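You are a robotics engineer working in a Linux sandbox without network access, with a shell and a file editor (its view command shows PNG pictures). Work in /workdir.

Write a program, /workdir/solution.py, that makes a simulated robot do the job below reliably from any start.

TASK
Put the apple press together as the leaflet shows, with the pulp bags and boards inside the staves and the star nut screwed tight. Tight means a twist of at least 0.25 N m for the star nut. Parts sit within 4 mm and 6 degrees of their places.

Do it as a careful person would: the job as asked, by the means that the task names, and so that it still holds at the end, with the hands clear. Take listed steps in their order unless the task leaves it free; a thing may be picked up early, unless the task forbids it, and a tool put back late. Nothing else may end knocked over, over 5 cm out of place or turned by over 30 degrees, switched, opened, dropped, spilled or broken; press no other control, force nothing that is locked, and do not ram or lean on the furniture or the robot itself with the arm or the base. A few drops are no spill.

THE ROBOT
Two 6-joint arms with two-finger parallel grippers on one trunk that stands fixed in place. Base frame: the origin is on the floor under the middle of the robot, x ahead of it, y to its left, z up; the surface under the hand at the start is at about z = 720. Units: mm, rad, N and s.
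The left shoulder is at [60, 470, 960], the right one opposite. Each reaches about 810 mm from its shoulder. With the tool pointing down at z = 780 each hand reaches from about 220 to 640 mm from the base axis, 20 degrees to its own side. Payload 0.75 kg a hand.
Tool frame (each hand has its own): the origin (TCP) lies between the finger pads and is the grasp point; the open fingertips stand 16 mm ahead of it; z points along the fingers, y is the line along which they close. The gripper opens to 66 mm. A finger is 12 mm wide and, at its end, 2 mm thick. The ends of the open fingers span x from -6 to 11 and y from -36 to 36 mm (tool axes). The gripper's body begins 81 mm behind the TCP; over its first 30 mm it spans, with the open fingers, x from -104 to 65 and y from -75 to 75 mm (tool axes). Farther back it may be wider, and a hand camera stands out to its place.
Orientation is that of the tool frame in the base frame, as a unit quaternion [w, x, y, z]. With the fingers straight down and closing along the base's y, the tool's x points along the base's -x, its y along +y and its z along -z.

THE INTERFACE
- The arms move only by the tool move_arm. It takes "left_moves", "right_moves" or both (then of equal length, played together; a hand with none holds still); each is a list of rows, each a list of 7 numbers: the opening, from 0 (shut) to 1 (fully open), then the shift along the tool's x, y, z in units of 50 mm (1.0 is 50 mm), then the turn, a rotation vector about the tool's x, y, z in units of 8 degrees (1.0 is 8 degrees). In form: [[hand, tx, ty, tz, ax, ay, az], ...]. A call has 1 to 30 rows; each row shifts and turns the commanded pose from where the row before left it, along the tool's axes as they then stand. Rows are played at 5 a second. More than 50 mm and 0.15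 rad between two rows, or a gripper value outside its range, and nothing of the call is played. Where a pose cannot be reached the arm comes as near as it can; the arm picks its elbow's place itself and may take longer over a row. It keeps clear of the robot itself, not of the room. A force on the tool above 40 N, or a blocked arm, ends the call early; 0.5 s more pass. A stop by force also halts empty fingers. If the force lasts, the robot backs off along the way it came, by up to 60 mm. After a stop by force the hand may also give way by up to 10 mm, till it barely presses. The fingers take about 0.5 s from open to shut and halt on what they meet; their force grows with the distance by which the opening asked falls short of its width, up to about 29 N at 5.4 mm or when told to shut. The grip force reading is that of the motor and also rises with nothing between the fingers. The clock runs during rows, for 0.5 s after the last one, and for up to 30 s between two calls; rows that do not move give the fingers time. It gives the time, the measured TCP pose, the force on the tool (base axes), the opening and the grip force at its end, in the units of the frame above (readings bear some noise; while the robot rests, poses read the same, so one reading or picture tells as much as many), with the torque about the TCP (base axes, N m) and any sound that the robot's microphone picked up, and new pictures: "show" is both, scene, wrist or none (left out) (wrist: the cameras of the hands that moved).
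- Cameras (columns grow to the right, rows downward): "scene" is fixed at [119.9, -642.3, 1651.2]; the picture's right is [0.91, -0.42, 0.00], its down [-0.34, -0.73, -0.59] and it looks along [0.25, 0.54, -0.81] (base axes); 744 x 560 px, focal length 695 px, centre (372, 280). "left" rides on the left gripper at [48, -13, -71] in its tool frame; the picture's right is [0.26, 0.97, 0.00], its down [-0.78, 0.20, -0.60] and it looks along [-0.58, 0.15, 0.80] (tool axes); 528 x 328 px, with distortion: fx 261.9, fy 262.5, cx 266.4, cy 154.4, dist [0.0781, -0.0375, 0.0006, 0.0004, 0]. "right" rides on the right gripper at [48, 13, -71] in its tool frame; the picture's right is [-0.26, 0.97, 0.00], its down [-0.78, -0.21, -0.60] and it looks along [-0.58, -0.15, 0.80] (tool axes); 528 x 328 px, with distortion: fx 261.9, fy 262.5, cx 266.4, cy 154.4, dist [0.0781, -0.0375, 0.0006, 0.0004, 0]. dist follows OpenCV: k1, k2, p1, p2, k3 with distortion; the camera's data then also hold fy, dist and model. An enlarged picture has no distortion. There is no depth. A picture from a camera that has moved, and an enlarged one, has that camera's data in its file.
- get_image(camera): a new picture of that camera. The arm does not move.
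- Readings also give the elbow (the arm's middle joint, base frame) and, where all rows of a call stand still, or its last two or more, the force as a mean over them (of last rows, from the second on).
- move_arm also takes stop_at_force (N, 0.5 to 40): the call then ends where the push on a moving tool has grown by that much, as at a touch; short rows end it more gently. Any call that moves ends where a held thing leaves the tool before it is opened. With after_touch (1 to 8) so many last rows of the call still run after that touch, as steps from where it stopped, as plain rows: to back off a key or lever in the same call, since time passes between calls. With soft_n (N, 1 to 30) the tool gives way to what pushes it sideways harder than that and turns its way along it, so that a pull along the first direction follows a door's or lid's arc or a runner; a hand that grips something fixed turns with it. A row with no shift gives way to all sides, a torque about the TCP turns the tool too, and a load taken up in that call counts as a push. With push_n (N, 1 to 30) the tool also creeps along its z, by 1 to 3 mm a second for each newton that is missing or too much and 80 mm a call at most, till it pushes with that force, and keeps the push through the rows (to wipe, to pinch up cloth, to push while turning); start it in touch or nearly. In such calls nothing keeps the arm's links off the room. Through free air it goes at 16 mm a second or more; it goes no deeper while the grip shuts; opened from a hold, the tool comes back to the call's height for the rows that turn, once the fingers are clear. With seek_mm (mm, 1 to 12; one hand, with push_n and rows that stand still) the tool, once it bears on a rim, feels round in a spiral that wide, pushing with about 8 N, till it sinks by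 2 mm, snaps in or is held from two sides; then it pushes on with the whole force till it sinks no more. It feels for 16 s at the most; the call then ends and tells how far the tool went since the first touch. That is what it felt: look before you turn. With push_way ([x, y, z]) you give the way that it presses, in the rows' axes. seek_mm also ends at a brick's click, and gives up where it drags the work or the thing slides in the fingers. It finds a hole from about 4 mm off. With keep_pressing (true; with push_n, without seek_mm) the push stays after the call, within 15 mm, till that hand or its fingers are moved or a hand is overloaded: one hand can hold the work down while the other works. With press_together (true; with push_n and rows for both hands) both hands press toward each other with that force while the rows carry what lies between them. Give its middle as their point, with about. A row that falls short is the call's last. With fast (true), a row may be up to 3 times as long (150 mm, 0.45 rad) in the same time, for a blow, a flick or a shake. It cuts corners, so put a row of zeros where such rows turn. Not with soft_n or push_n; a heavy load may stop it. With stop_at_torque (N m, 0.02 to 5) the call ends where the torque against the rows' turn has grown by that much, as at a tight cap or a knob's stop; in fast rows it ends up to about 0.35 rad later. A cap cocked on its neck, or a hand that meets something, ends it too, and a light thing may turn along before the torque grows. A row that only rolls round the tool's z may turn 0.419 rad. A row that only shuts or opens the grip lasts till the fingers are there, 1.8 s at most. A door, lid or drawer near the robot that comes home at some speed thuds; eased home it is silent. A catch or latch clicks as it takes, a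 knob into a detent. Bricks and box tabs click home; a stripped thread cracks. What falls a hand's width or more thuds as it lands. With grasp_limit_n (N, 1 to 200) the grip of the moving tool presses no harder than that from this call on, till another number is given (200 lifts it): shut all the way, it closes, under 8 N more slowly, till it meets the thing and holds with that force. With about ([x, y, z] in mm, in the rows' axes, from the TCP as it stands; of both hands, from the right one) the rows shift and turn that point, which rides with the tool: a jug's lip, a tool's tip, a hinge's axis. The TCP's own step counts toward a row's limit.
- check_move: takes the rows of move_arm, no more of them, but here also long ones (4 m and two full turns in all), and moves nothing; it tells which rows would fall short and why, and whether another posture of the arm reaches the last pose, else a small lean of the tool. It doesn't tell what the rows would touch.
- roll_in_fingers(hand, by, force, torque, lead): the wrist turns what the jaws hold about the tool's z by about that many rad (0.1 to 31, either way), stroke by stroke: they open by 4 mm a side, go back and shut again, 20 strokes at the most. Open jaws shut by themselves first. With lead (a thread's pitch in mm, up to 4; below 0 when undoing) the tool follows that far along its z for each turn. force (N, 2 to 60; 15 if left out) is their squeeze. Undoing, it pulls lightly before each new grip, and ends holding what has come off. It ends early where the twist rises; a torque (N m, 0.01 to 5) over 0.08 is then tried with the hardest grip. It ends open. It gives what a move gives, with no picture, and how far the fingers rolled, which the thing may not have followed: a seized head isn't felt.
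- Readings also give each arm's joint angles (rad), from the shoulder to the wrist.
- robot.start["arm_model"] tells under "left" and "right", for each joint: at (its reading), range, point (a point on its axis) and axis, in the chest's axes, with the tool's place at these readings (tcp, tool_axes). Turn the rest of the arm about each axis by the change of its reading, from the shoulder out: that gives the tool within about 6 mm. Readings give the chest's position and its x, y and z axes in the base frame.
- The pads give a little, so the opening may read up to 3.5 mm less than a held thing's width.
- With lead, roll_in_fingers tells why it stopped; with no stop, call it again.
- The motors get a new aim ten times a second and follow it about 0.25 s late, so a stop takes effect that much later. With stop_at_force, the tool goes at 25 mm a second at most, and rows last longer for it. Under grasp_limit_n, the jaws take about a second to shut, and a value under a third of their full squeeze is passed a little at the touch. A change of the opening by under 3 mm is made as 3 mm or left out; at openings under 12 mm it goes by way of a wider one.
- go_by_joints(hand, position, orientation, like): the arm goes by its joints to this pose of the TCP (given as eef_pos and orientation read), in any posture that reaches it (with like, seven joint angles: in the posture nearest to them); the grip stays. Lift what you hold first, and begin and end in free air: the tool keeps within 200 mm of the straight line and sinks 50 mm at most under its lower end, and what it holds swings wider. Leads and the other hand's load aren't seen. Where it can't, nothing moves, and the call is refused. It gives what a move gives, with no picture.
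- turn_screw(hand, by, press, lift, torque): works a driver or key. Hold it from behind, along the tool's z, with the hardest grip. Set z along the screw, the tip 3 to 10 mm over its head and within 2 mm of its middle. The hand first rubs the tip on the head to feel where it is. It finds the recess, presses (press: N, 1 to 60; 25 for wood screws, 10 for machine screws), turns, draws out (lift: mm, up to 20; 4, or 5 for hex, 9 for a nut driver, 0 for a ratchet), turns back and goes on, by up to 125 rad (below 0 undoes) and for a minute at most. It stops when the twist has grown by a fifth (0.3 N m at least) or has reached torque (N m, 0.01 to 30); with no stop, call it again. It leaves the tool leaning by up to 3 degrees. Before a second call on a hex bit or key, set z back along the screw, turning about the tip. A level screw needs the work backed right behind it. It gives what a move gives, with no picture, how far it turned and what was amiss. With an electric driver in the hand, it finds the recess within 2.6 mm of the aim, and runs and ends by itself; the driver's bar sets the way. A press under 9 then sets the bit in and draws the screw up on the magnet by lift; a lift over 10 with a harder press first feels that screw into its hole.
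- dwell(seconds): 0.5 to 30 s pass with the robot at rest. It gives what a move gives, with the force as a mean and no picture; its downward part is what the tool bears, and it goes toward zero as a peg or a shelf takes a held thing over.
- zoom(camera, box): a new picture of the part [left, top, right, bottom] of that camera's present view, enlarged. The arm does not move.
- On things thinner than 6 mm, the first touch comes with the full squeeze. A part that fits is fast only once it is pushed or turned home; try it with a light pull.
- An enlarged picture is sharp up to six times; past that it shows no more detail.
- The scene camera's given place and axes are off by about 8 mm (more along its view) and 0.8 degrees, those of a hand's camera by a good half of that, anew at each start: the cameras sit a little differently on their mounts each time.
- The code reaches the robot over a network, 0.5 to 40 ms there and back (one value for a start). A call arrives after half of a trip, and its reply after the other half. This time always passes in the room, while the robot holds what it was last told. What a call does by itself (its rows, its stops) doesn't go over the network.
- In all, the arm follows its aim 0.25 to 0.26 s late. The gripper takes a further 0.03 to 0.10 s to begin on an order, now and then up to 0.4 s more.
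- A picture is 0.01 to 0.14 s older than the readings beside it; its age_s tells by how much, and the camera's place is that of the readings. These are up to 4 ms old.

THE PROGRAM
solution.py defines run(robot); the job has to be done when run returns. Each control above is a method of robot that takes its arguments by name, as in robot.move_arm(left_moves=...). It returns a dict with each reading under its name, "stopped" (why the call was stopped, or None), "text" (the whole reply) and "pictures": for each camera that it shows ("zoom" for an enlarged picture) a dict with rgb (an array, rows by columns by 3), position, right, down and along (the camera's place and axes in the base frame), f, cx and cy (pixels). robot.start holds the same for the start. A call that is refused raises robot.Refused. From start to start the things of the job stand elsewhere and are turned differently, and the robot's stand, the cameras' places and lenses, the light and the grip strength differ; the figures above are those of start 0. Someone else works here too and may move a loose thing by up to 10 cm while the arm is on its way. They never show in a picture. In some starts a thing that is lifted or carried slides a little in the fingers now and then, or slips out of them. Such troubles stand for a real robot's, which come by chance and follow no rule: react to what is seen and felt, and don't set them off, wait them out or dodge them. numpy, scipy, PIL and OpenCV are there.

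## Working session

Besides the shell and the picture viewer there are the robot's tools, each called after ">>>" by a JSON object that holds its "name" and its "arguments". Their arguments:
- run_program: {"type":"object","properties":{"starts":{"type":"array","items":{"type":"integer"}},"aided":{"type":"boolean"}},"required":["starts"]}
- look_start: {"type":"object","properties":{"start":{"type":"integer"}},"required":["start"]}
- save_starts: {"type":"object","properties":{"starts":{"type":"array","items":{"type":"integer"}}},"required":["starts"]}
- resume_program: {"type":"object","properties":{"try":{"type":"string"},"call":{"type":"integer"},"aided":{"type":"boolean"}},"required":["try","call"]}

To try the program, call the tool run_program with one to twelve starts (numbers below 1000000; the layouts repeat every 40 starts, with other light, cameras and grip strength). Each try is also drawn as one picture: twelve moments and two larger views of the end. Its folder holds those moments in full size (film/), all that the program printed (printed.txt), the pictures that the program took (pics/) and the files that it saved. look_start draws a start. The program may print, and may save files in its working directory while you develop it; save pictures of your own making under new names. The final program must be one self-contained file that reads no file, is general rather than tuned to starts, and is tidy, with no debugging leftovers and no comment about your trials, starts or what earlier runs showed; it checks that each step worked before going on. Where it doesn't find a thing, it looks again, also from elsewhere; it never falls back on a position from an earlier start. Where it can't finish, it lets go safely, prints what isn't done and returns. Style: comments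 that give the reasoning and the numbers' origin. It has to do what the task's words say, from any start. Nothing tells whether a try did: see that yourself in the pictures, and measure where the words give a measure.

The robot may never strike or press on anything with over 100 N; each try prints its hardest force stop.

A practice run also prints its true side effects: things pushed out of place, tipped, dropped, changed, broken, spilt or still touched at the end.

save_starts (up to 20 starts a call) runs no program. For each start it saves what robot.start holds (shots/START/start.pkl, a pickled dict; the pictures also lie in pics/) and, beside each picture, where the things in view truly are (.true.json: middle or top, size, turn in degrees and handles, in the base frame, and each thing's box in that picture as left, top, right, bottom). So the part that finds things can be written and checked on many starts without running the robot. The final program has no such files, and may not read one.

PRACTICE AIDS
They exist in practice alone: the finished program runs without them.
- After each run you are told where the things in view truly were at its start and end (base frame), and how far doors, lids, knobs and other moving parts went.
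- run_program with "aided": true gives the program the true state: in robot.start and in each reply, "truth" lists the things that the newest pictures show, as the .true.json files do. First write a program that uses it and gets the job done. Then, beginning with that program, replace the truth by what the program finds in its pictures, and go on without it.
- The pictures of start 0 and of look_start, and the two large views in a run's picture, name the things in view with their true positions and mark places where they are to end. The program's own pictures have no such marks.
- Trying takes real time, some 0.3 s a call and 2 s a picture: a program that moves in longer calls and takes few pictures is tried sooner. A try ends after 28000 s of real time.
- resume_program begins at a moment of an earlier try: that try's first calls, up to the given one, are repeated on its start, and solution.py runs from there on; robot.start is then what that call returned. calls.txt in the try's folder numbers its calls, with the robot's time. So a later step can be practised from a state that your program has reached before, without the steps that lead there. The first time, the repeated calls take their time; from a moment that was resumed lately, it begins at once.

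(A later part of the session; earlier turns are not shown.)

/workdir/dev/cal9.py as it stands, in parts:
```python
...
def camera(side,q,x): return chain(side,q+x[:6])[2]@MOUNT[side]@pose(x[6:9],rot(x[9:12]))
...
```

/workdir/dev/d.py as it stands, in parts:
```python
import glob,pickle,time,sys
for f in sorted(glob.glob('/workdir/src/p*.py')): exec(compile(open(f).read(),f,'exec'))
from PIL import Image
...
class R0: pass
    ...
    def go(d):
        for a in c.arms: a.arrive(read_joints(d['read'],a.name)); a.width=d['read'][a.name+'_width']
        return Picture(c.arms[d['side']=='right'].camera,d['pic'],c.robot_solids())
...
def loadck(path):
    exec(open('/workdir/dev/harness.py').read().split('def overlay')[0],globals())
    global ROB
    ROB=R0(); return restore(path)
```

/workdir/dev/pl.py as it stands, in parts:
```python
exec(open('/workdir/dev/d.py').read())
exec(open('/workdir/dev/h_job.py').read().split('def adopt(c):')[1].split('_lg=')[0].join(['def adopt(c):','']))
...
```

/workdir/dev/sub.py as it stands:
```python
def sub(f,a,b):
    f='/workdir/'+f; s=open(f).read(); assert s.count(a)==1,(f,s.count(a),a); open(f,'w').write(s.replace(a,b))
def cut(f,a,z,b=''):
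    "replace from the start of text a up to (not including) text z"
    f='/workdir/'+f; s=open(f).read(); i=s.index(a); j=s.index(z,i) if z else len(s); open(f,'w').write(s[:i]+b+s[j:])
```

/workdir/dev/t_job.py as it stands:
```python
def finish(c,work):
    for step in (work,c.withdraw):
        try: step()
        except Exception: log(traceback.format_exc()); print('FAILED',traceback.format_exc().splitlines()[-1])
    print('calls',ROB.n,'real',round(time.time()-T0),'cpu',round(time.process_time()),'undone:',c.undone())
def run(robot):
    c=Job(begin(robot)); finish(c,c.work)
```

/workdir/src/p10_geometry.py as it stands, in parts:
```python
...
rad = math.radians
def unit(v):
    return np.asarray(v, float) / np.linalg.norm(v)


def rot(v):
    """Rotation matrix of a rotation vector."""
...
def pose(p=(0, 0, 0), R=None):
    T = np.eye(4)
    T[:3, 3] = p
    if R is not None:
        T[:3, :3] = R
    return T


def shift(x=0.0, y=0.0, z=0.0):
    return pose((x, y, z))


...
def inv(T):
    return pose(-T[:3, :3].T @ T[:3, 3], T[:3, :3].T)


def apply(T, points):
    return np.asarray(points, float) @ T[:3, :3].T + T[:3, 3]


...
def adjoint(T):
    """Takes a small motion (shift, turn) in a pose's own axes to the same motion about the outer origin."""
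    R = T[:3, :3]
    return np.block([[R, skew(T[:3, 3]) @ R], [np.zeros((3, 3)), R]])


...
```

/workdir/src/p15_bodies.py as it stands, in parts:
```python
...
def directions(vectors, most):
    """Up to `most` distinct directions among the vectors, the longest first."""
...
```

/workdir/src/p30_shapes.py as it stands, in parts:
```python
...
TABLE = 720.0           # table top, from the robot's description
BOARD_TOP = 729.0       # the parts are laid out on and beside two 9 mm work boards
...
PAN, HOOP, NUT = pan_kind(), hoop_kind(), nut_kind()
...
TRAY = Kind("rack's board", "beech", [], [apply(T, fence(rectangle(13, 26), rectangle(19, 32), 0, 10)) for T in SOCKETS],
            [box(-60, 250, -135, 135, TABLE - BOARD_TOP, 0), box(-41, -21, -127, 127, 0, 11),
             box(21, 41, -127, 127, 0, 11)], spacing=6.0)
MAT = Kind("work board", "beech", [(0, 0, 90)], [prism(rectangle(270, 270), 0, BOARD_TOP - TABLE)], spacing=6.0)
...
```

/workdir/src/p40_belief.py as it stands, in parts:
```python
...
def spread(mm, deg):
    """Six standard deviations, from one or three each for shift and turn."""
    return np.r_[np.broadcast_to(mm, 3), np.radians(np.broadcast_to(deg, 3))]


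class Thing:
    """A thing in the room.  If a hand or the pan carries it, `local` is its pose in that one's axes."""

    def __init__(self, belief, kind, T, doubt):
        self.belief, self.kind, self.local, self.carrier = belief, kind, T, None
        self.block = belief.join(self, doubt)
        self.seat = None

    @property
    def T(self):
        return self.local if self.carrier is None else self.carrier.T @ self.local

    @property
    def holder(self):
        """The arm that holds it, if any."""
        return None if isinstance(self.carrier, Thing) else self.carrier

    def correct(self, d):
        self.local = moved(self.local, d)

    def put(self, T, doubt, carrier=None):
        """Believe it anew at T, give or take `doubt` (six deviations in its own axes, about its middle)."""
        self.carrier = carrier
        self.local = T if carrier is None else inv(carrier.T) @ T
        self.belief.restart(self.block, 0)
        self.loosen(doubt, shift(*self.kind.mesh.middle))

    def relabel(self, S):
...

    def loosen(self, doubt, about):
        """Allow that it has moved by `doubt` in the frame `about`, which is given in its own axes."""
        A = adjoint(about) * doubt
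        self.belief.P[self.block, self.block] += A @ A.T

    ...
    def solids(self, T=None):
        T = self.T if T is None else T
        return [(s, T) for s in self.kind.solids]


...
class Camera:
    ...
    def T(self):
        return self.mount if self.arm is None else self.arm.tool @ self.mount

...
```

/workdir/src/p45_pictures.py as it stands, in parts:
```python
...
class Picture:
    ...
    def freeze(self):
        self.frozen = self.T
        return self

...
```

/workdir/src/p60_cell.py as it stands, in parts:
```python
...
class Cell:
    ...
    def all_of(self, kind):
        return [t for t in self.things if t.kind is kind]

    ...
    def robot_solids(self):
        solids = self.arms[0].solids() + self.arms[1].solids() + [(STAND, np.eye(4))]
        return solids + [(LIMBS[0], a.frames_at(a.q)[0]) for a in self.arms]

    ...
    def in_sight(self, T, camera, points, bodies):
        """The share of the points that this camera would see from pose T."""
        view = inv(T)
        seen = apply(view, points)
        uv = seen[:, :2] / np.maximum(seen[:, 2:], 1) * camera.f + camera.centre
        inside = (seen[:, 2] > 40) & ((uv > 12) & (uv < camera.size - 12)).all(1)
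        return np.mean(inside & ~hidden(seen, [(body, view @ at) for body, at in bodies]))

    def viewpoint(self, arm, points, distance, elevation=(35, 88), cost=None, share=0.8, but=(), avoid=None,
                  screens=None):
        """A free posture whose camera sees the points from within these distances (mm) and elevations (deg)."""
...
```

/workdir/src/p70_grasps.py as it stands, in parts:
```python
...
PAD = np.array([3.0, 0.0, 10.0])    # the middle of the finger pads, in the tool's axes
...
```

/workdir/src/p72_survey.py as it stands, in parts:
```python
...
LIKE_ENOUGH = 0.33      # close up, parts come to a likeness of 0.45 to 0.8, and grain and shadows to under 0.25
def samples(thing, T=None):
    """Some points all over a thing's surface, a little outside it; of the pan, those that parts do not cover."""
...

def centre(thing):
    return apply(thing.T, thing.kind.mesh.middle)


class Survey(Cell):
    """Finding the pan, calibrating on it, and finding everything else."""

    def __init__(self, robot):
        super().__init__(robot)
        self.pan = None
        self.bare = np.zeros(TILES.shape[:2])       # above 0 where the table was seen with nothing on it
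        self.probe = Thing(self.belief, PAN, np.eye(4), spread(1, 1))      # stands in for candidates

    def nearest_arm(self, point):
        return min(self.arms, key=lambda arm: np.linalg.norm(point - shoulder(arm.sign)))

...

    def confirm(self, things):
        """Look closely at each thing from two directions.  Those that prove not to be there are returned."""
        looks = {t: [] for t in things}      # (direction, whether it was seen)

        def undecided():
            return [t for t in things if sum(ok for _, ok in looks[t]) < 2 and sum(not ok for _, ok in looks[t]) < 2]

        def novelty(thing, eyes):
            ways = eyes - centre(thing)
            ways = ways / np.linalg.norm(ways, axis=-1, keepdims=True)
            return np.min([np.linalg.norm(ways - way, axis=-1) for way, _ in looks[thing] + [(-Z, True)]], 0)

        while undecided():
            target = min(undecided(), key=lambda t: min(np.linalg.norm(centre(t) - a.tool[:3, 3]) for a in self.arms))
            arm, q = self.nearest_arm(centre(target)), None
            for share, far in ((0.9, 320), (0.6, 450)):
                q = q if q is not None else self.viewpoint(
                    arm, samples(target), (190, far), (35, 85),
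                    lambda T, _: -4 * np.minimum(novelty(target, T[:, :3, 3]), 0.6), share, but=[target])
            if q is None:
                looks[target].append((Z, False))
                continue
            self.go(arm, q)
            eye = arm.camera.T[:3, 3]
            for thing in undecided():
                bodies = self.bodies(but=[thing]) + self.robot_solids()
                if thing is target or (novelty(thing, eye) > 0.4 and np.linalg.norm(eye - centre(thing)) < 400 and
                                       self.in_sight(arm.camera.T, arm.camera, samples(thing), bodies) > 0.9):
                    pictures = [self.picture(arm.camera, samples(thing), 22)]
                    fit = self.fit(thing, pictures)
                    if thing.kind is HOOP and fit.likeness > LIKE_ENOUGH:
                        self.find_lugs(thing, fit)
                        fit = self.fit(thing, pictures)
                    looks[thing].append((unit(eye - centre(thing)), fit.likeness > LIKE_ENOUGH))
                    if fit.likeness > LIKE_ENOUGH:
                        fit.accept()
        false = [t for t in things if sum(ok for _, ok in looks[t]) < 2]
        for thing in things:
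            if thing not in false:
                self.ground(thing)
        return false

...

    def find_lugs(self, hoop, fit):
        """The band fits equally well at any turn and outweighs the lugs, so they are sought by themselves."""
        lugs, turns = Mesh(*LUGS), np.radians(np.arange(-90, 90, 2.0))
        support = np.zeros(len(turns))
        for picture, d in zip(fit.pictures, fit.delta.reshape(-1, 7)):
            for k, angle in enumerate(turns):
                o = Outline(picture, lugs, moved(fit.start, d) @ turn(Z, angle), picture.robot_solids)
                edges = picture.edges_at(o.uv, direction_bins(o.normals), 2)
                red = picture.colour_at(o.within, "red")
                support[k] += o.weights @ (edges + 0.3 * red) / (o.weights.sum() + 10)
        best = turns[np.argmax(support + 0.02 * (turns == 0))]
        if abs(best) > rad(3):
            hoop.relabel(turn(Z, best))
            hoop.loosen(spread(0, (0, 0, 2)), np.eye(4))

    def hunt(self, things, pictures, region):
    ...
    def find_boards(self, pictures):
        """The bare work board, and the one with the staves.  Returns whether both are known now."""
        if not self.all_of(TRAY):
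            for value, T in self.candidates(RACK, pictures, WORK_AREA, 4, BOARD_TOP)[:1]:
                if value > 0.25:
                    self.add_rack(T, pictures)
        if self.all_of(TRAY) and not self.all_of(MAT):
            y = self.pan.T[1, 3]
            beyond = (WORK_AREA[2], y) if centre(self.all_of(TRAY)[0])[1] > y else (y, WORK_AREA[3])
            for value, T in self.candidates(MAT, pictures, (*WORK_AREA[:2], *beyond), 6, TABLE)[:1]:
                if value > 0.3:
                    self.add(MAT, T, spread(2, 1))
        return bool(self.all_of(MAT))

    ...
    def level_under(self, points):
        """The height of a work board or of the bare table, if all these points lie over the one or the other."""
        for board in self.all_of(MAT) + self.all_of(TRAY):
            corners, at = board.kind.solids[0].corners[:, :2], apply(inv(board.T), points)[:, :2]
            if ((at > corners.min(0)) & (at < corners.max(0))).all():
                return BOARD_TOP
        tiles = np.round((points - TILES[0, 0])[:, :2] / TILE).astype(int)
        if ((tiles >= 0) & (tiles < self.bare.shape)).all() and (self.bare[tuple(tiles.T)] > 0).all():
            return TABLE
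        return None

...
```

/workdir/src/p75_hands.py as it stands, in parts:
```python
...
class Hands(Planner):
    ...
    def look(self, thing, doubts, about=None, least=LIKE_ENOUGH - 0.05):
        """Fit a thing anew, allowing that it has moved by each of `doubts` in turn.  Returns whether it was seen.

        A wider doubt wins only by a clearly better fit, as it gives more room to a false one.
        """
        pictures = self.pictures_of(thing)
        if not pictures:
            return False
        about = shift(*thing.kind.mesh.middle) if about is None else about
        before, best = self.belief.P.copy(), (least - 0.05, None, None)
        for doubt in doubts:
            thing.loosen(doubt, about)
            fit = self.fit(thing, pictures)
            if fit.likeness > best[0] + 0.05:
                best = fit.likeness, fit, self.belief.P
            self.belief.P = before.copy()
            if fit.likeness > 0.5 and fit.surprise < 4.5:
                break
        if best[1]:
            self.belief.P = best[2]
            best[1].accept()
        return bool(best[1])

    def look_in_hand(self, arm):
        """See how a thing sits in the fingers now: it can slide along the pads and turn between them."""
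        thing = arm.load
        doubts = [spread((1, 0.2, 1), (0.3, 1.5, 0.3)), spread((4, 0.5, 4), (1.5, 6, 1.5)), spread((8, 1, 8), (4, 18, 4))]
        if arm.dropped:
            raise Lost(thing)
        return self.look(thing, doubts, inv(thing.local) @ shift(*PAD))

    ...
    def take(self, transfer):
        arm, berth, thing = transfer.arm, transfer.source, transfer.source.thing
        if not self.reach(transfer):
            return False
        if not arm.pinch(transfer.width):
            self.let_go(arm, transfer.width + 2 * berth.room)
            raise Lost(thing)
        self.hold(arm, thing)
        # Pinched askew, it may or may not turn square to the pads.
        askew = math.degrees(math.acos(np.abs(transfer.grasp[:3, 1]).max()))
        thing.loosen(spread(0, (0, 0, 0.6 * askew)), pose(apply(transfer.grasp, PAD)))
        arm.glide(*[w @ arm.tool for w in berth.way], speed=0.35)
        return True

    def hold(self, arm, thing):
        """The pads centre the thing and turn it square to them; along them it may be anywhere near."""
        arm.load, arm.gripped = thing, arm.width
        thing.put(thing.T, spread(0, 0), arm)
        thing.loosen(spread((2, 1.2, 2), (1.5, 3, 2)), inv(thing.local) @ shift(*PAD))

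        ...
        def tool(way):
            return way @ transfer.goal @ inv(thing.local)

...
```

View /tmp/v.png

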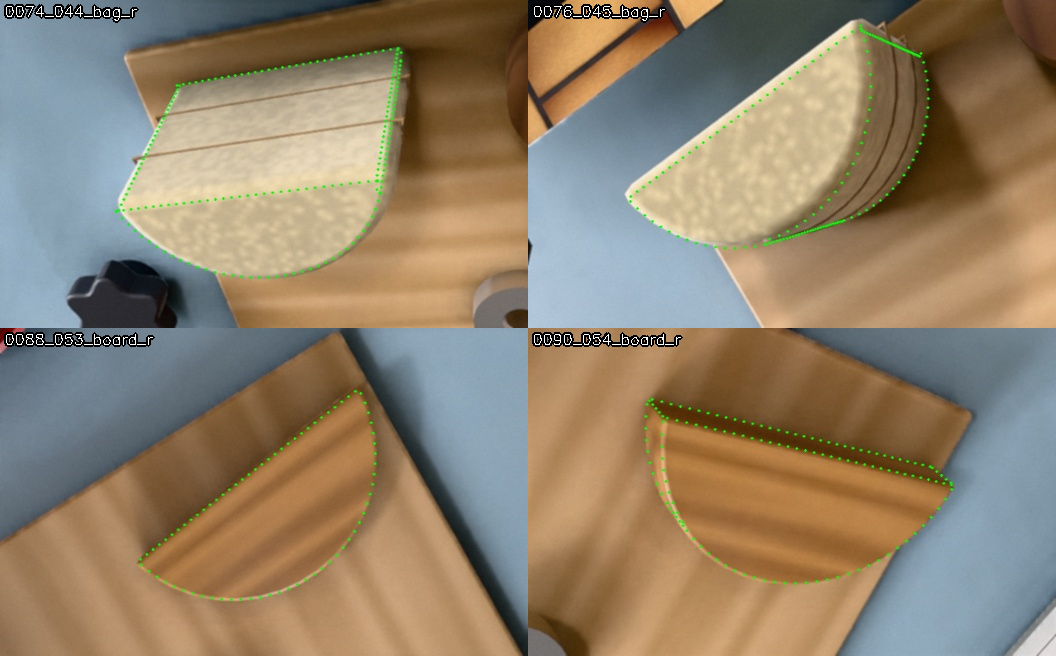

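```bash
cd /workdir; cat > /tmp/e.py <<'E'
exec(open('/workdir/dev/sub.py').read())
f='src/p40_belief.py'
sub(f,'''        """Believe it anew at T, give or take `doubt` (six deviations in its own axes, about its middle)."""''','''        """Believe it anew at T, give or take `doubt`."""''')
sub(f,"        self.loosen(doubt, shift(*self.kind.mesh.middle))\n","        self.loosen(doubt)\n")
sub(f,'''    def loosen(self, doubt, about):
        """Allow that it has moved by `doubt` in the frame `about`, which is given in its own axes."""
        A = adjoint(about) * doubt
''','''    def loosen(self, doubt, about=None):
        """Allow that it has moved by `doubt` in the frame `about`, or else in the base axes about its middle."""
        A = adjoint(inv(self.T) @ (pose(self.middle) if about is None else about)) * doubt
''')
sub(f,'''    @property
    def holder(self):''','''    @property
    def middle(self):
        return apply(self.T, self.kind.mesh.middle)

    @property
    def holder(self):''')
f='src/p72_survey.py'
cut(f,'def centre(thing):','class Survey')
sub(f,"            hoop.loosen(spread(0, (0, 0, 2)), np.eye(4))\n","            hoop.loosen(spread(0, (0, 0, 2)))\n")
cut(f,'    def confirm(','    def find_lugs','''    def confirm(self, things):
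        """Look closely at each thing from two directions.  Those that prove not to be there are returned."""
        ways = {t: [-Z] for t in things}        # from which it has been looked at
        good = {t: [] for t in things}          # the pictures that show it
        false = []

        def novelty(thing, eyes):
            way = (eyes - thing.middle) / np.linalg.norm(eyes - thing.middle, axis=-1, keepdims=True)
            return np.min([np.linalg.norm(way - old, axis=-1) for old in ways[thing]], 0)

        def note(thing, way, picture):
            ways[thing].append(way)
            good[thing] += [picture.freeze()] if picture else []
            if len(good[thing]) == 2:
                self.ground(thing, good.pop(thing))
            elif len(ways[thing]) - len(good[thing]) > 2:
                false.append(thing)
                del good[thing]

        while good:
            target = min(good, key=lambda t: min(np.linalg.norm(t.middle - a.tool[:3, 3]) for a in self.arms))
            arm, q = self.nearest_arm(target.middle), None
            for share, far in ((0.9, 320), (0.6, 450)):
                q = q if q is not None else self.viewpoint(
                    arm, samples(target), (190, far), (35, 85),
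                    lambda T, _: -4 * np.minimum(novelty(target, T[:, :3, 3]), 0.6), share, but=[target])
            if q is None:
                note(target, Z, None)
                continue
            self.go(arm, q)
            eye = arm.camera.T[:3, 3]
            for thing in list(good):
                bodies = self.bodies(but=[thing]) + self.robot_solids()
                if thing is target or (novelty(thing, eye) > 0.4 and np.linalg.norm(eye - thing.middle) < 400 and
                                       self.in_sight(arm.camera.T, arm.camera, samples(thing), bodies) > 0.9):
                    picture = self.picture(arm.camera, samples(thing), 22)
                    fit = self.fit(thing, [picture])
                    if thing.kind is HOOP and fit.likeness > LIKE_ENOUGH:
                        self.find_lugs(thing, fit)
                        fit = self.fit(thing, [picture])
                    note(thing, unit(eye - thing.middle), picture if fit.likeness > LIKE_ENOUGH else None)
        return false

    def ground(self, thing, pictures):
        """Fit a thing to these pictures: flat on what is under it, unless some other pose fits clearly better.

        Left free, an outline can slip onto a shadow or an inner edge, which makes it some millimetres too low.
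        """
        free = self.fit(thing, pictures)
        thing.put(free.T, spread(1.5, 1.5))
        T, (x, y, z) = thing.T, thing.middle
        rest = max((rest for rest, _ in thing.kind.rests), key=lambda rest: T[2, :3] @ rest[2, :3])
        level = BOARD_TOP if self.on_board(thing.middle[None]) else TABLE
        height = level + apply(rest, thing.kind.mesh.middle)[2]
        R = rot(np.cross(T[:3, :3] @ rest[2, :3], Z)) @ T[:3, :3]
        flat = pose((x, y, height), R) @ shift(*-thing.kind.mesh.middle)
        corners = apply(flat, thing.kind.mesh.corners)
        # What sticks into a board when laid flat on the table is in truth propped on that board's edge.
        propped = level == TABLE and self.on_board(corners[corners[:, 2] < BOARD_TOP - 2], 3).any()
        if T[2, :3] @ rest[2, :3] > math.cos(rad(15)) and abs(z - height) < 14 and not propped:
            thing.put(flat, spread((4, 4, 0.3), (0.3, 0.3, 3)))
            fit = self.fit(thing, pictures)
            if fit.likeness > free.likeness - 0.08:
                thing.put(fit.T, spread((1.2, 1.2, 0.4), (0.4, 0.4, 1)))
            else:
                thing.put(T, spread(1.5, 1.5))

    def on_board(self, points, inset=0):
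        """Which of these points lie over one of the work boards, by at least so many mm."""
        over = np.zeros(len(points), bool)
        for board in self.all_of(MAT) + self.all_of(TRAY):
            corners, at = board.kind.solids[0].corners[:, :2], apply(inv(board.T), points)[:, :2]
            over |= ((at > corners.min(0) + inset) & (at < corners.max(0) - inset)).all(1)
        return over

''')
sub(f,'''        for board in self.all_of(MAT) + self.all_of(TRAY):
            corners, at = board.kind.solids[0].corners[:, :2], apply(inv(board.T), points)[:, :2]
            if ((at > corners.min(0)) & (at < corners.max(0))).all():
                return BOARD_TOP
''','''        if self.on_board(points).all():
            return BOARD_TOP
''')
f='src/p75_hands.py'
sub(f,"        about = shift(*thing.kind.mesh.middle) if about is None else about\n","")
sub(f,"return self.look(thing, doubts, inv(thing.local) @ shift(*PAD))","return self.look(thing, doubts, arm.tool @ shift(*PAD))")
sub(f,"thing.loosen(spread((2, 1.2, 2), (1.5, 3, 2)), inv(thing.local) @ shift(*PAD))","thing.loosen(spread((2, 1.2, 2), (1.5, 3, 2)), arm.tool @ shift(*PAD))")
sub(f,"pose(apply(transfer.grasp, PAD)))","thing.T @ pose(apply(transfer.grasp, PAD)))")
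import re,glob
for f in glob.glob('/workdir/src/p*.py'):
    s=open(f).read(); s=re.sub(r'\bcentre\((thing|self\.pan|t|target)\)',r'\1.middle',s); s=s.replace('centre(self.all_of(TRAY)[0])','self.all_of(TRAY)[0].middle'); open(f,'w').write(s)
open('/workdir/dev/harness.py','a').write("def centre(t): return t.middle\n")
open('/workdir/dev/d.py','a').write("def centre(t): return t.middle\n")
E
python /tmp/e.py; grep -n "centre(" src/*.py; python dev/build.py dev/harness.py dev/h_job.py dev/t_job.py; time python dev/m.py 0; grep -vE "  fit|bring|sink|CHECKP|candidates" /tmp/mock0/log.txt | sed -E 's/ +/ /g; s/\[ /[/g' | cut -c1-150 | head -40
```

```text
2680 lines
FAILED TypeError: '<' not supported between instances of 'NoneType' and 'float'
FAILED TypeError: '<' not supported between instances of 'NoneType' and 'float'
calls 152 real 40 cpu 51 undone: put in 2 x bag, put in 2 x board, put in 12 x stave, put in 1 x hoop, put in 1 x block, put in 1 x washer, put in 1 x nut, screw the nut tight
 74 112 cover 18
 101 137 confirm ['hoop', 'bag', 'bag', 'block', 'nut', 'washer', 'board', 'board'] false: []
 101 137 pan [451.7 -36.97 821.99] z 719.99 lean 0.02 yaw -89.75
 101 137 leaflet [739.91 -74.25 848.4 ] z 719.91 lean 0.01 yaw -0.04
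 101 137 rack's board [362.02 233.55 734.46] z 729.46 lean 0.03 yaw 2.21
 101 137 work board [427.4 -308.45 724.58] z 720.08 lean 0.03 yaw 0.08
 101 137 hoop [511.61 313.07 751.42] z 728.92 lean 0.12 yaw 114.94
 101 137 bag [326.82 -244.81 782.25] z 739.76 lean 0.24 yaw -89.66
 101 137 bag [303.96 -375.98 778.58] z 736.24 lean 0.50 yaw -23.53
 101 137 block [414.48 -191.58 743.26] z 729.01 lean 0.05 yaw 0.20
 101 137 nut [444.44 -432.3 743.02] z 729.02 lean 0.03 yaw -5.91
 101 137 washer [295.39 -147.68 726.04] z 720.04 lean 0.05 yaw 0.03
 101 137 board [521.35 -239.11 737.18] z 729.20 lean 0.07 yaw -89.67
 101 137 board [602.01 -385.38 739.24] z 731.23 lean 0.07 yaw 11.72
 101 137 left off [-0.08 -0.3 0.58 0.22 -0.82 0.59] base [-2.18 0.76 -0.06] cast [-0.06 0.06]
 101 137 right off [-1.64 0.05 -0.94 -1.52 -0.86 -0.33] base [0.83 0.77 1.9 ] cast [-0.06 0.06]
 101 137 order bag6 bag0
 101 137 plan bag6 right [326.82 -244.81 782.25] -> bag6 [451.72 -36.97 749.99] cost 1.19 tilt 16 w 37.65 way [-25.01 -0.11 44.99]
 111 149 let go of nothing, width 0.00
 113 151 LOST bag [326.2 -244.66 783.94] 
 117 155 confirm ['bag'] false: []
 117 155 FOUND bag [325.58 -240.08 771.96] lean 0.18
 117 155 plan bag6 right [325.58 -240.08 771.96] -> bag6 [452.67 -37.56 749.92] cost 1.19 tilt 16 w 37.65 way [-25.01 -0.08 44.99]
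 125 164 take True width 34.75 of 37.65
 136 179 arrive False off [0.25 25.32 45.34] [0.3 0.14 -0.06] grasp off 4.3 mm 0.5 deg
 136 179 deliver False off [0.25 25.32 45.34] [0.3 0.14 -0.06]
 136 179 plan bag6 right held -> bag6 [452.12 -37.29 749.65] cost 0.04 tilt 16 w 35.75 way [-25.02 -0.06 44.99]
 144 182 Traceback (most recent call last):
 File "/workdir/solution.py", line 2676, in finish
 try: step()
 ~~~~^^
 File "/workdir/solution.py", line 2497, in work
 self.fill(seat)
 ~~~~~~~~~^^^^^^
 File "/workdir/solution.py", line 2627, in _logfill
 _fill(s,seat); th=[t for t in s.things if t.seat is seat][0]
 ~~~~~^^^^^^^^
 File "/workdir/solution.py", line 2411, in fill
 moved = self.attempt(self.move_once, seat, things, detour, leeway)
 File "/workdir/solution.py", line 2369, in attempt
real	0m40.399s
user	0m50.764s
sys	0m0.436s
```

```bash
cd /workdir; wc -l src/*.py dev/*.py
```

```text
    99 src/p10_geometry.py
   165 src/p15_bodies.py
    73 src/p20_kinematics.py
   126 src/p30_shapes.py
   132 src/p40_belief.py
   302 src/p45_pictures.py
   241 src/p50_arm.py
   157 src/p60_cell.py
    73 src/p65_search.py
   178 src/p70_grasps.py
   367 src/p72_survey.py
   129 src/p74_plans.py
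   275 src/p75_hands.py
   211 src/p90_job.py
     4 dev/build.py
    24 dev/cal9.py
    69 dev/d.py
    11 dev/dv.py
    37 dev/e_lib.py
    25 dev/feas.py
    12 dev/feas2.py
    69 dev/h_job.py
    70 dev/harness.py
    42 dev/kin1.py
    96 dev/lib0.py
     9 dev/m.py
    65 dev/mock.py
    14 dev/mont.py
    13 dev/pan1.py
    15 dev/pan2.py
    19 dev/pl.py
    27 dev/servo.py
    60 dev/shape.py
     5 dev/sub.py
    49 dev/t_e1.py
    15 dev/t_e2.py
    18 dev/t_e3.py
    40 dev/t_e4.py
     7 dev/t_job.py
    20 dev/t_n1.py
    35 dev/t_n2.py
    39 dev/t_n3.py
    12 dev/t_n4.py
    16 dev/t_res.py
     7 dev/t_snap.py
    28 dev/t_survey.py
     4 dev/t_sv.py
     7 dev/t_sv2.py
   110 dev/v0.py
     7 dev/why.py
  3628 total
```

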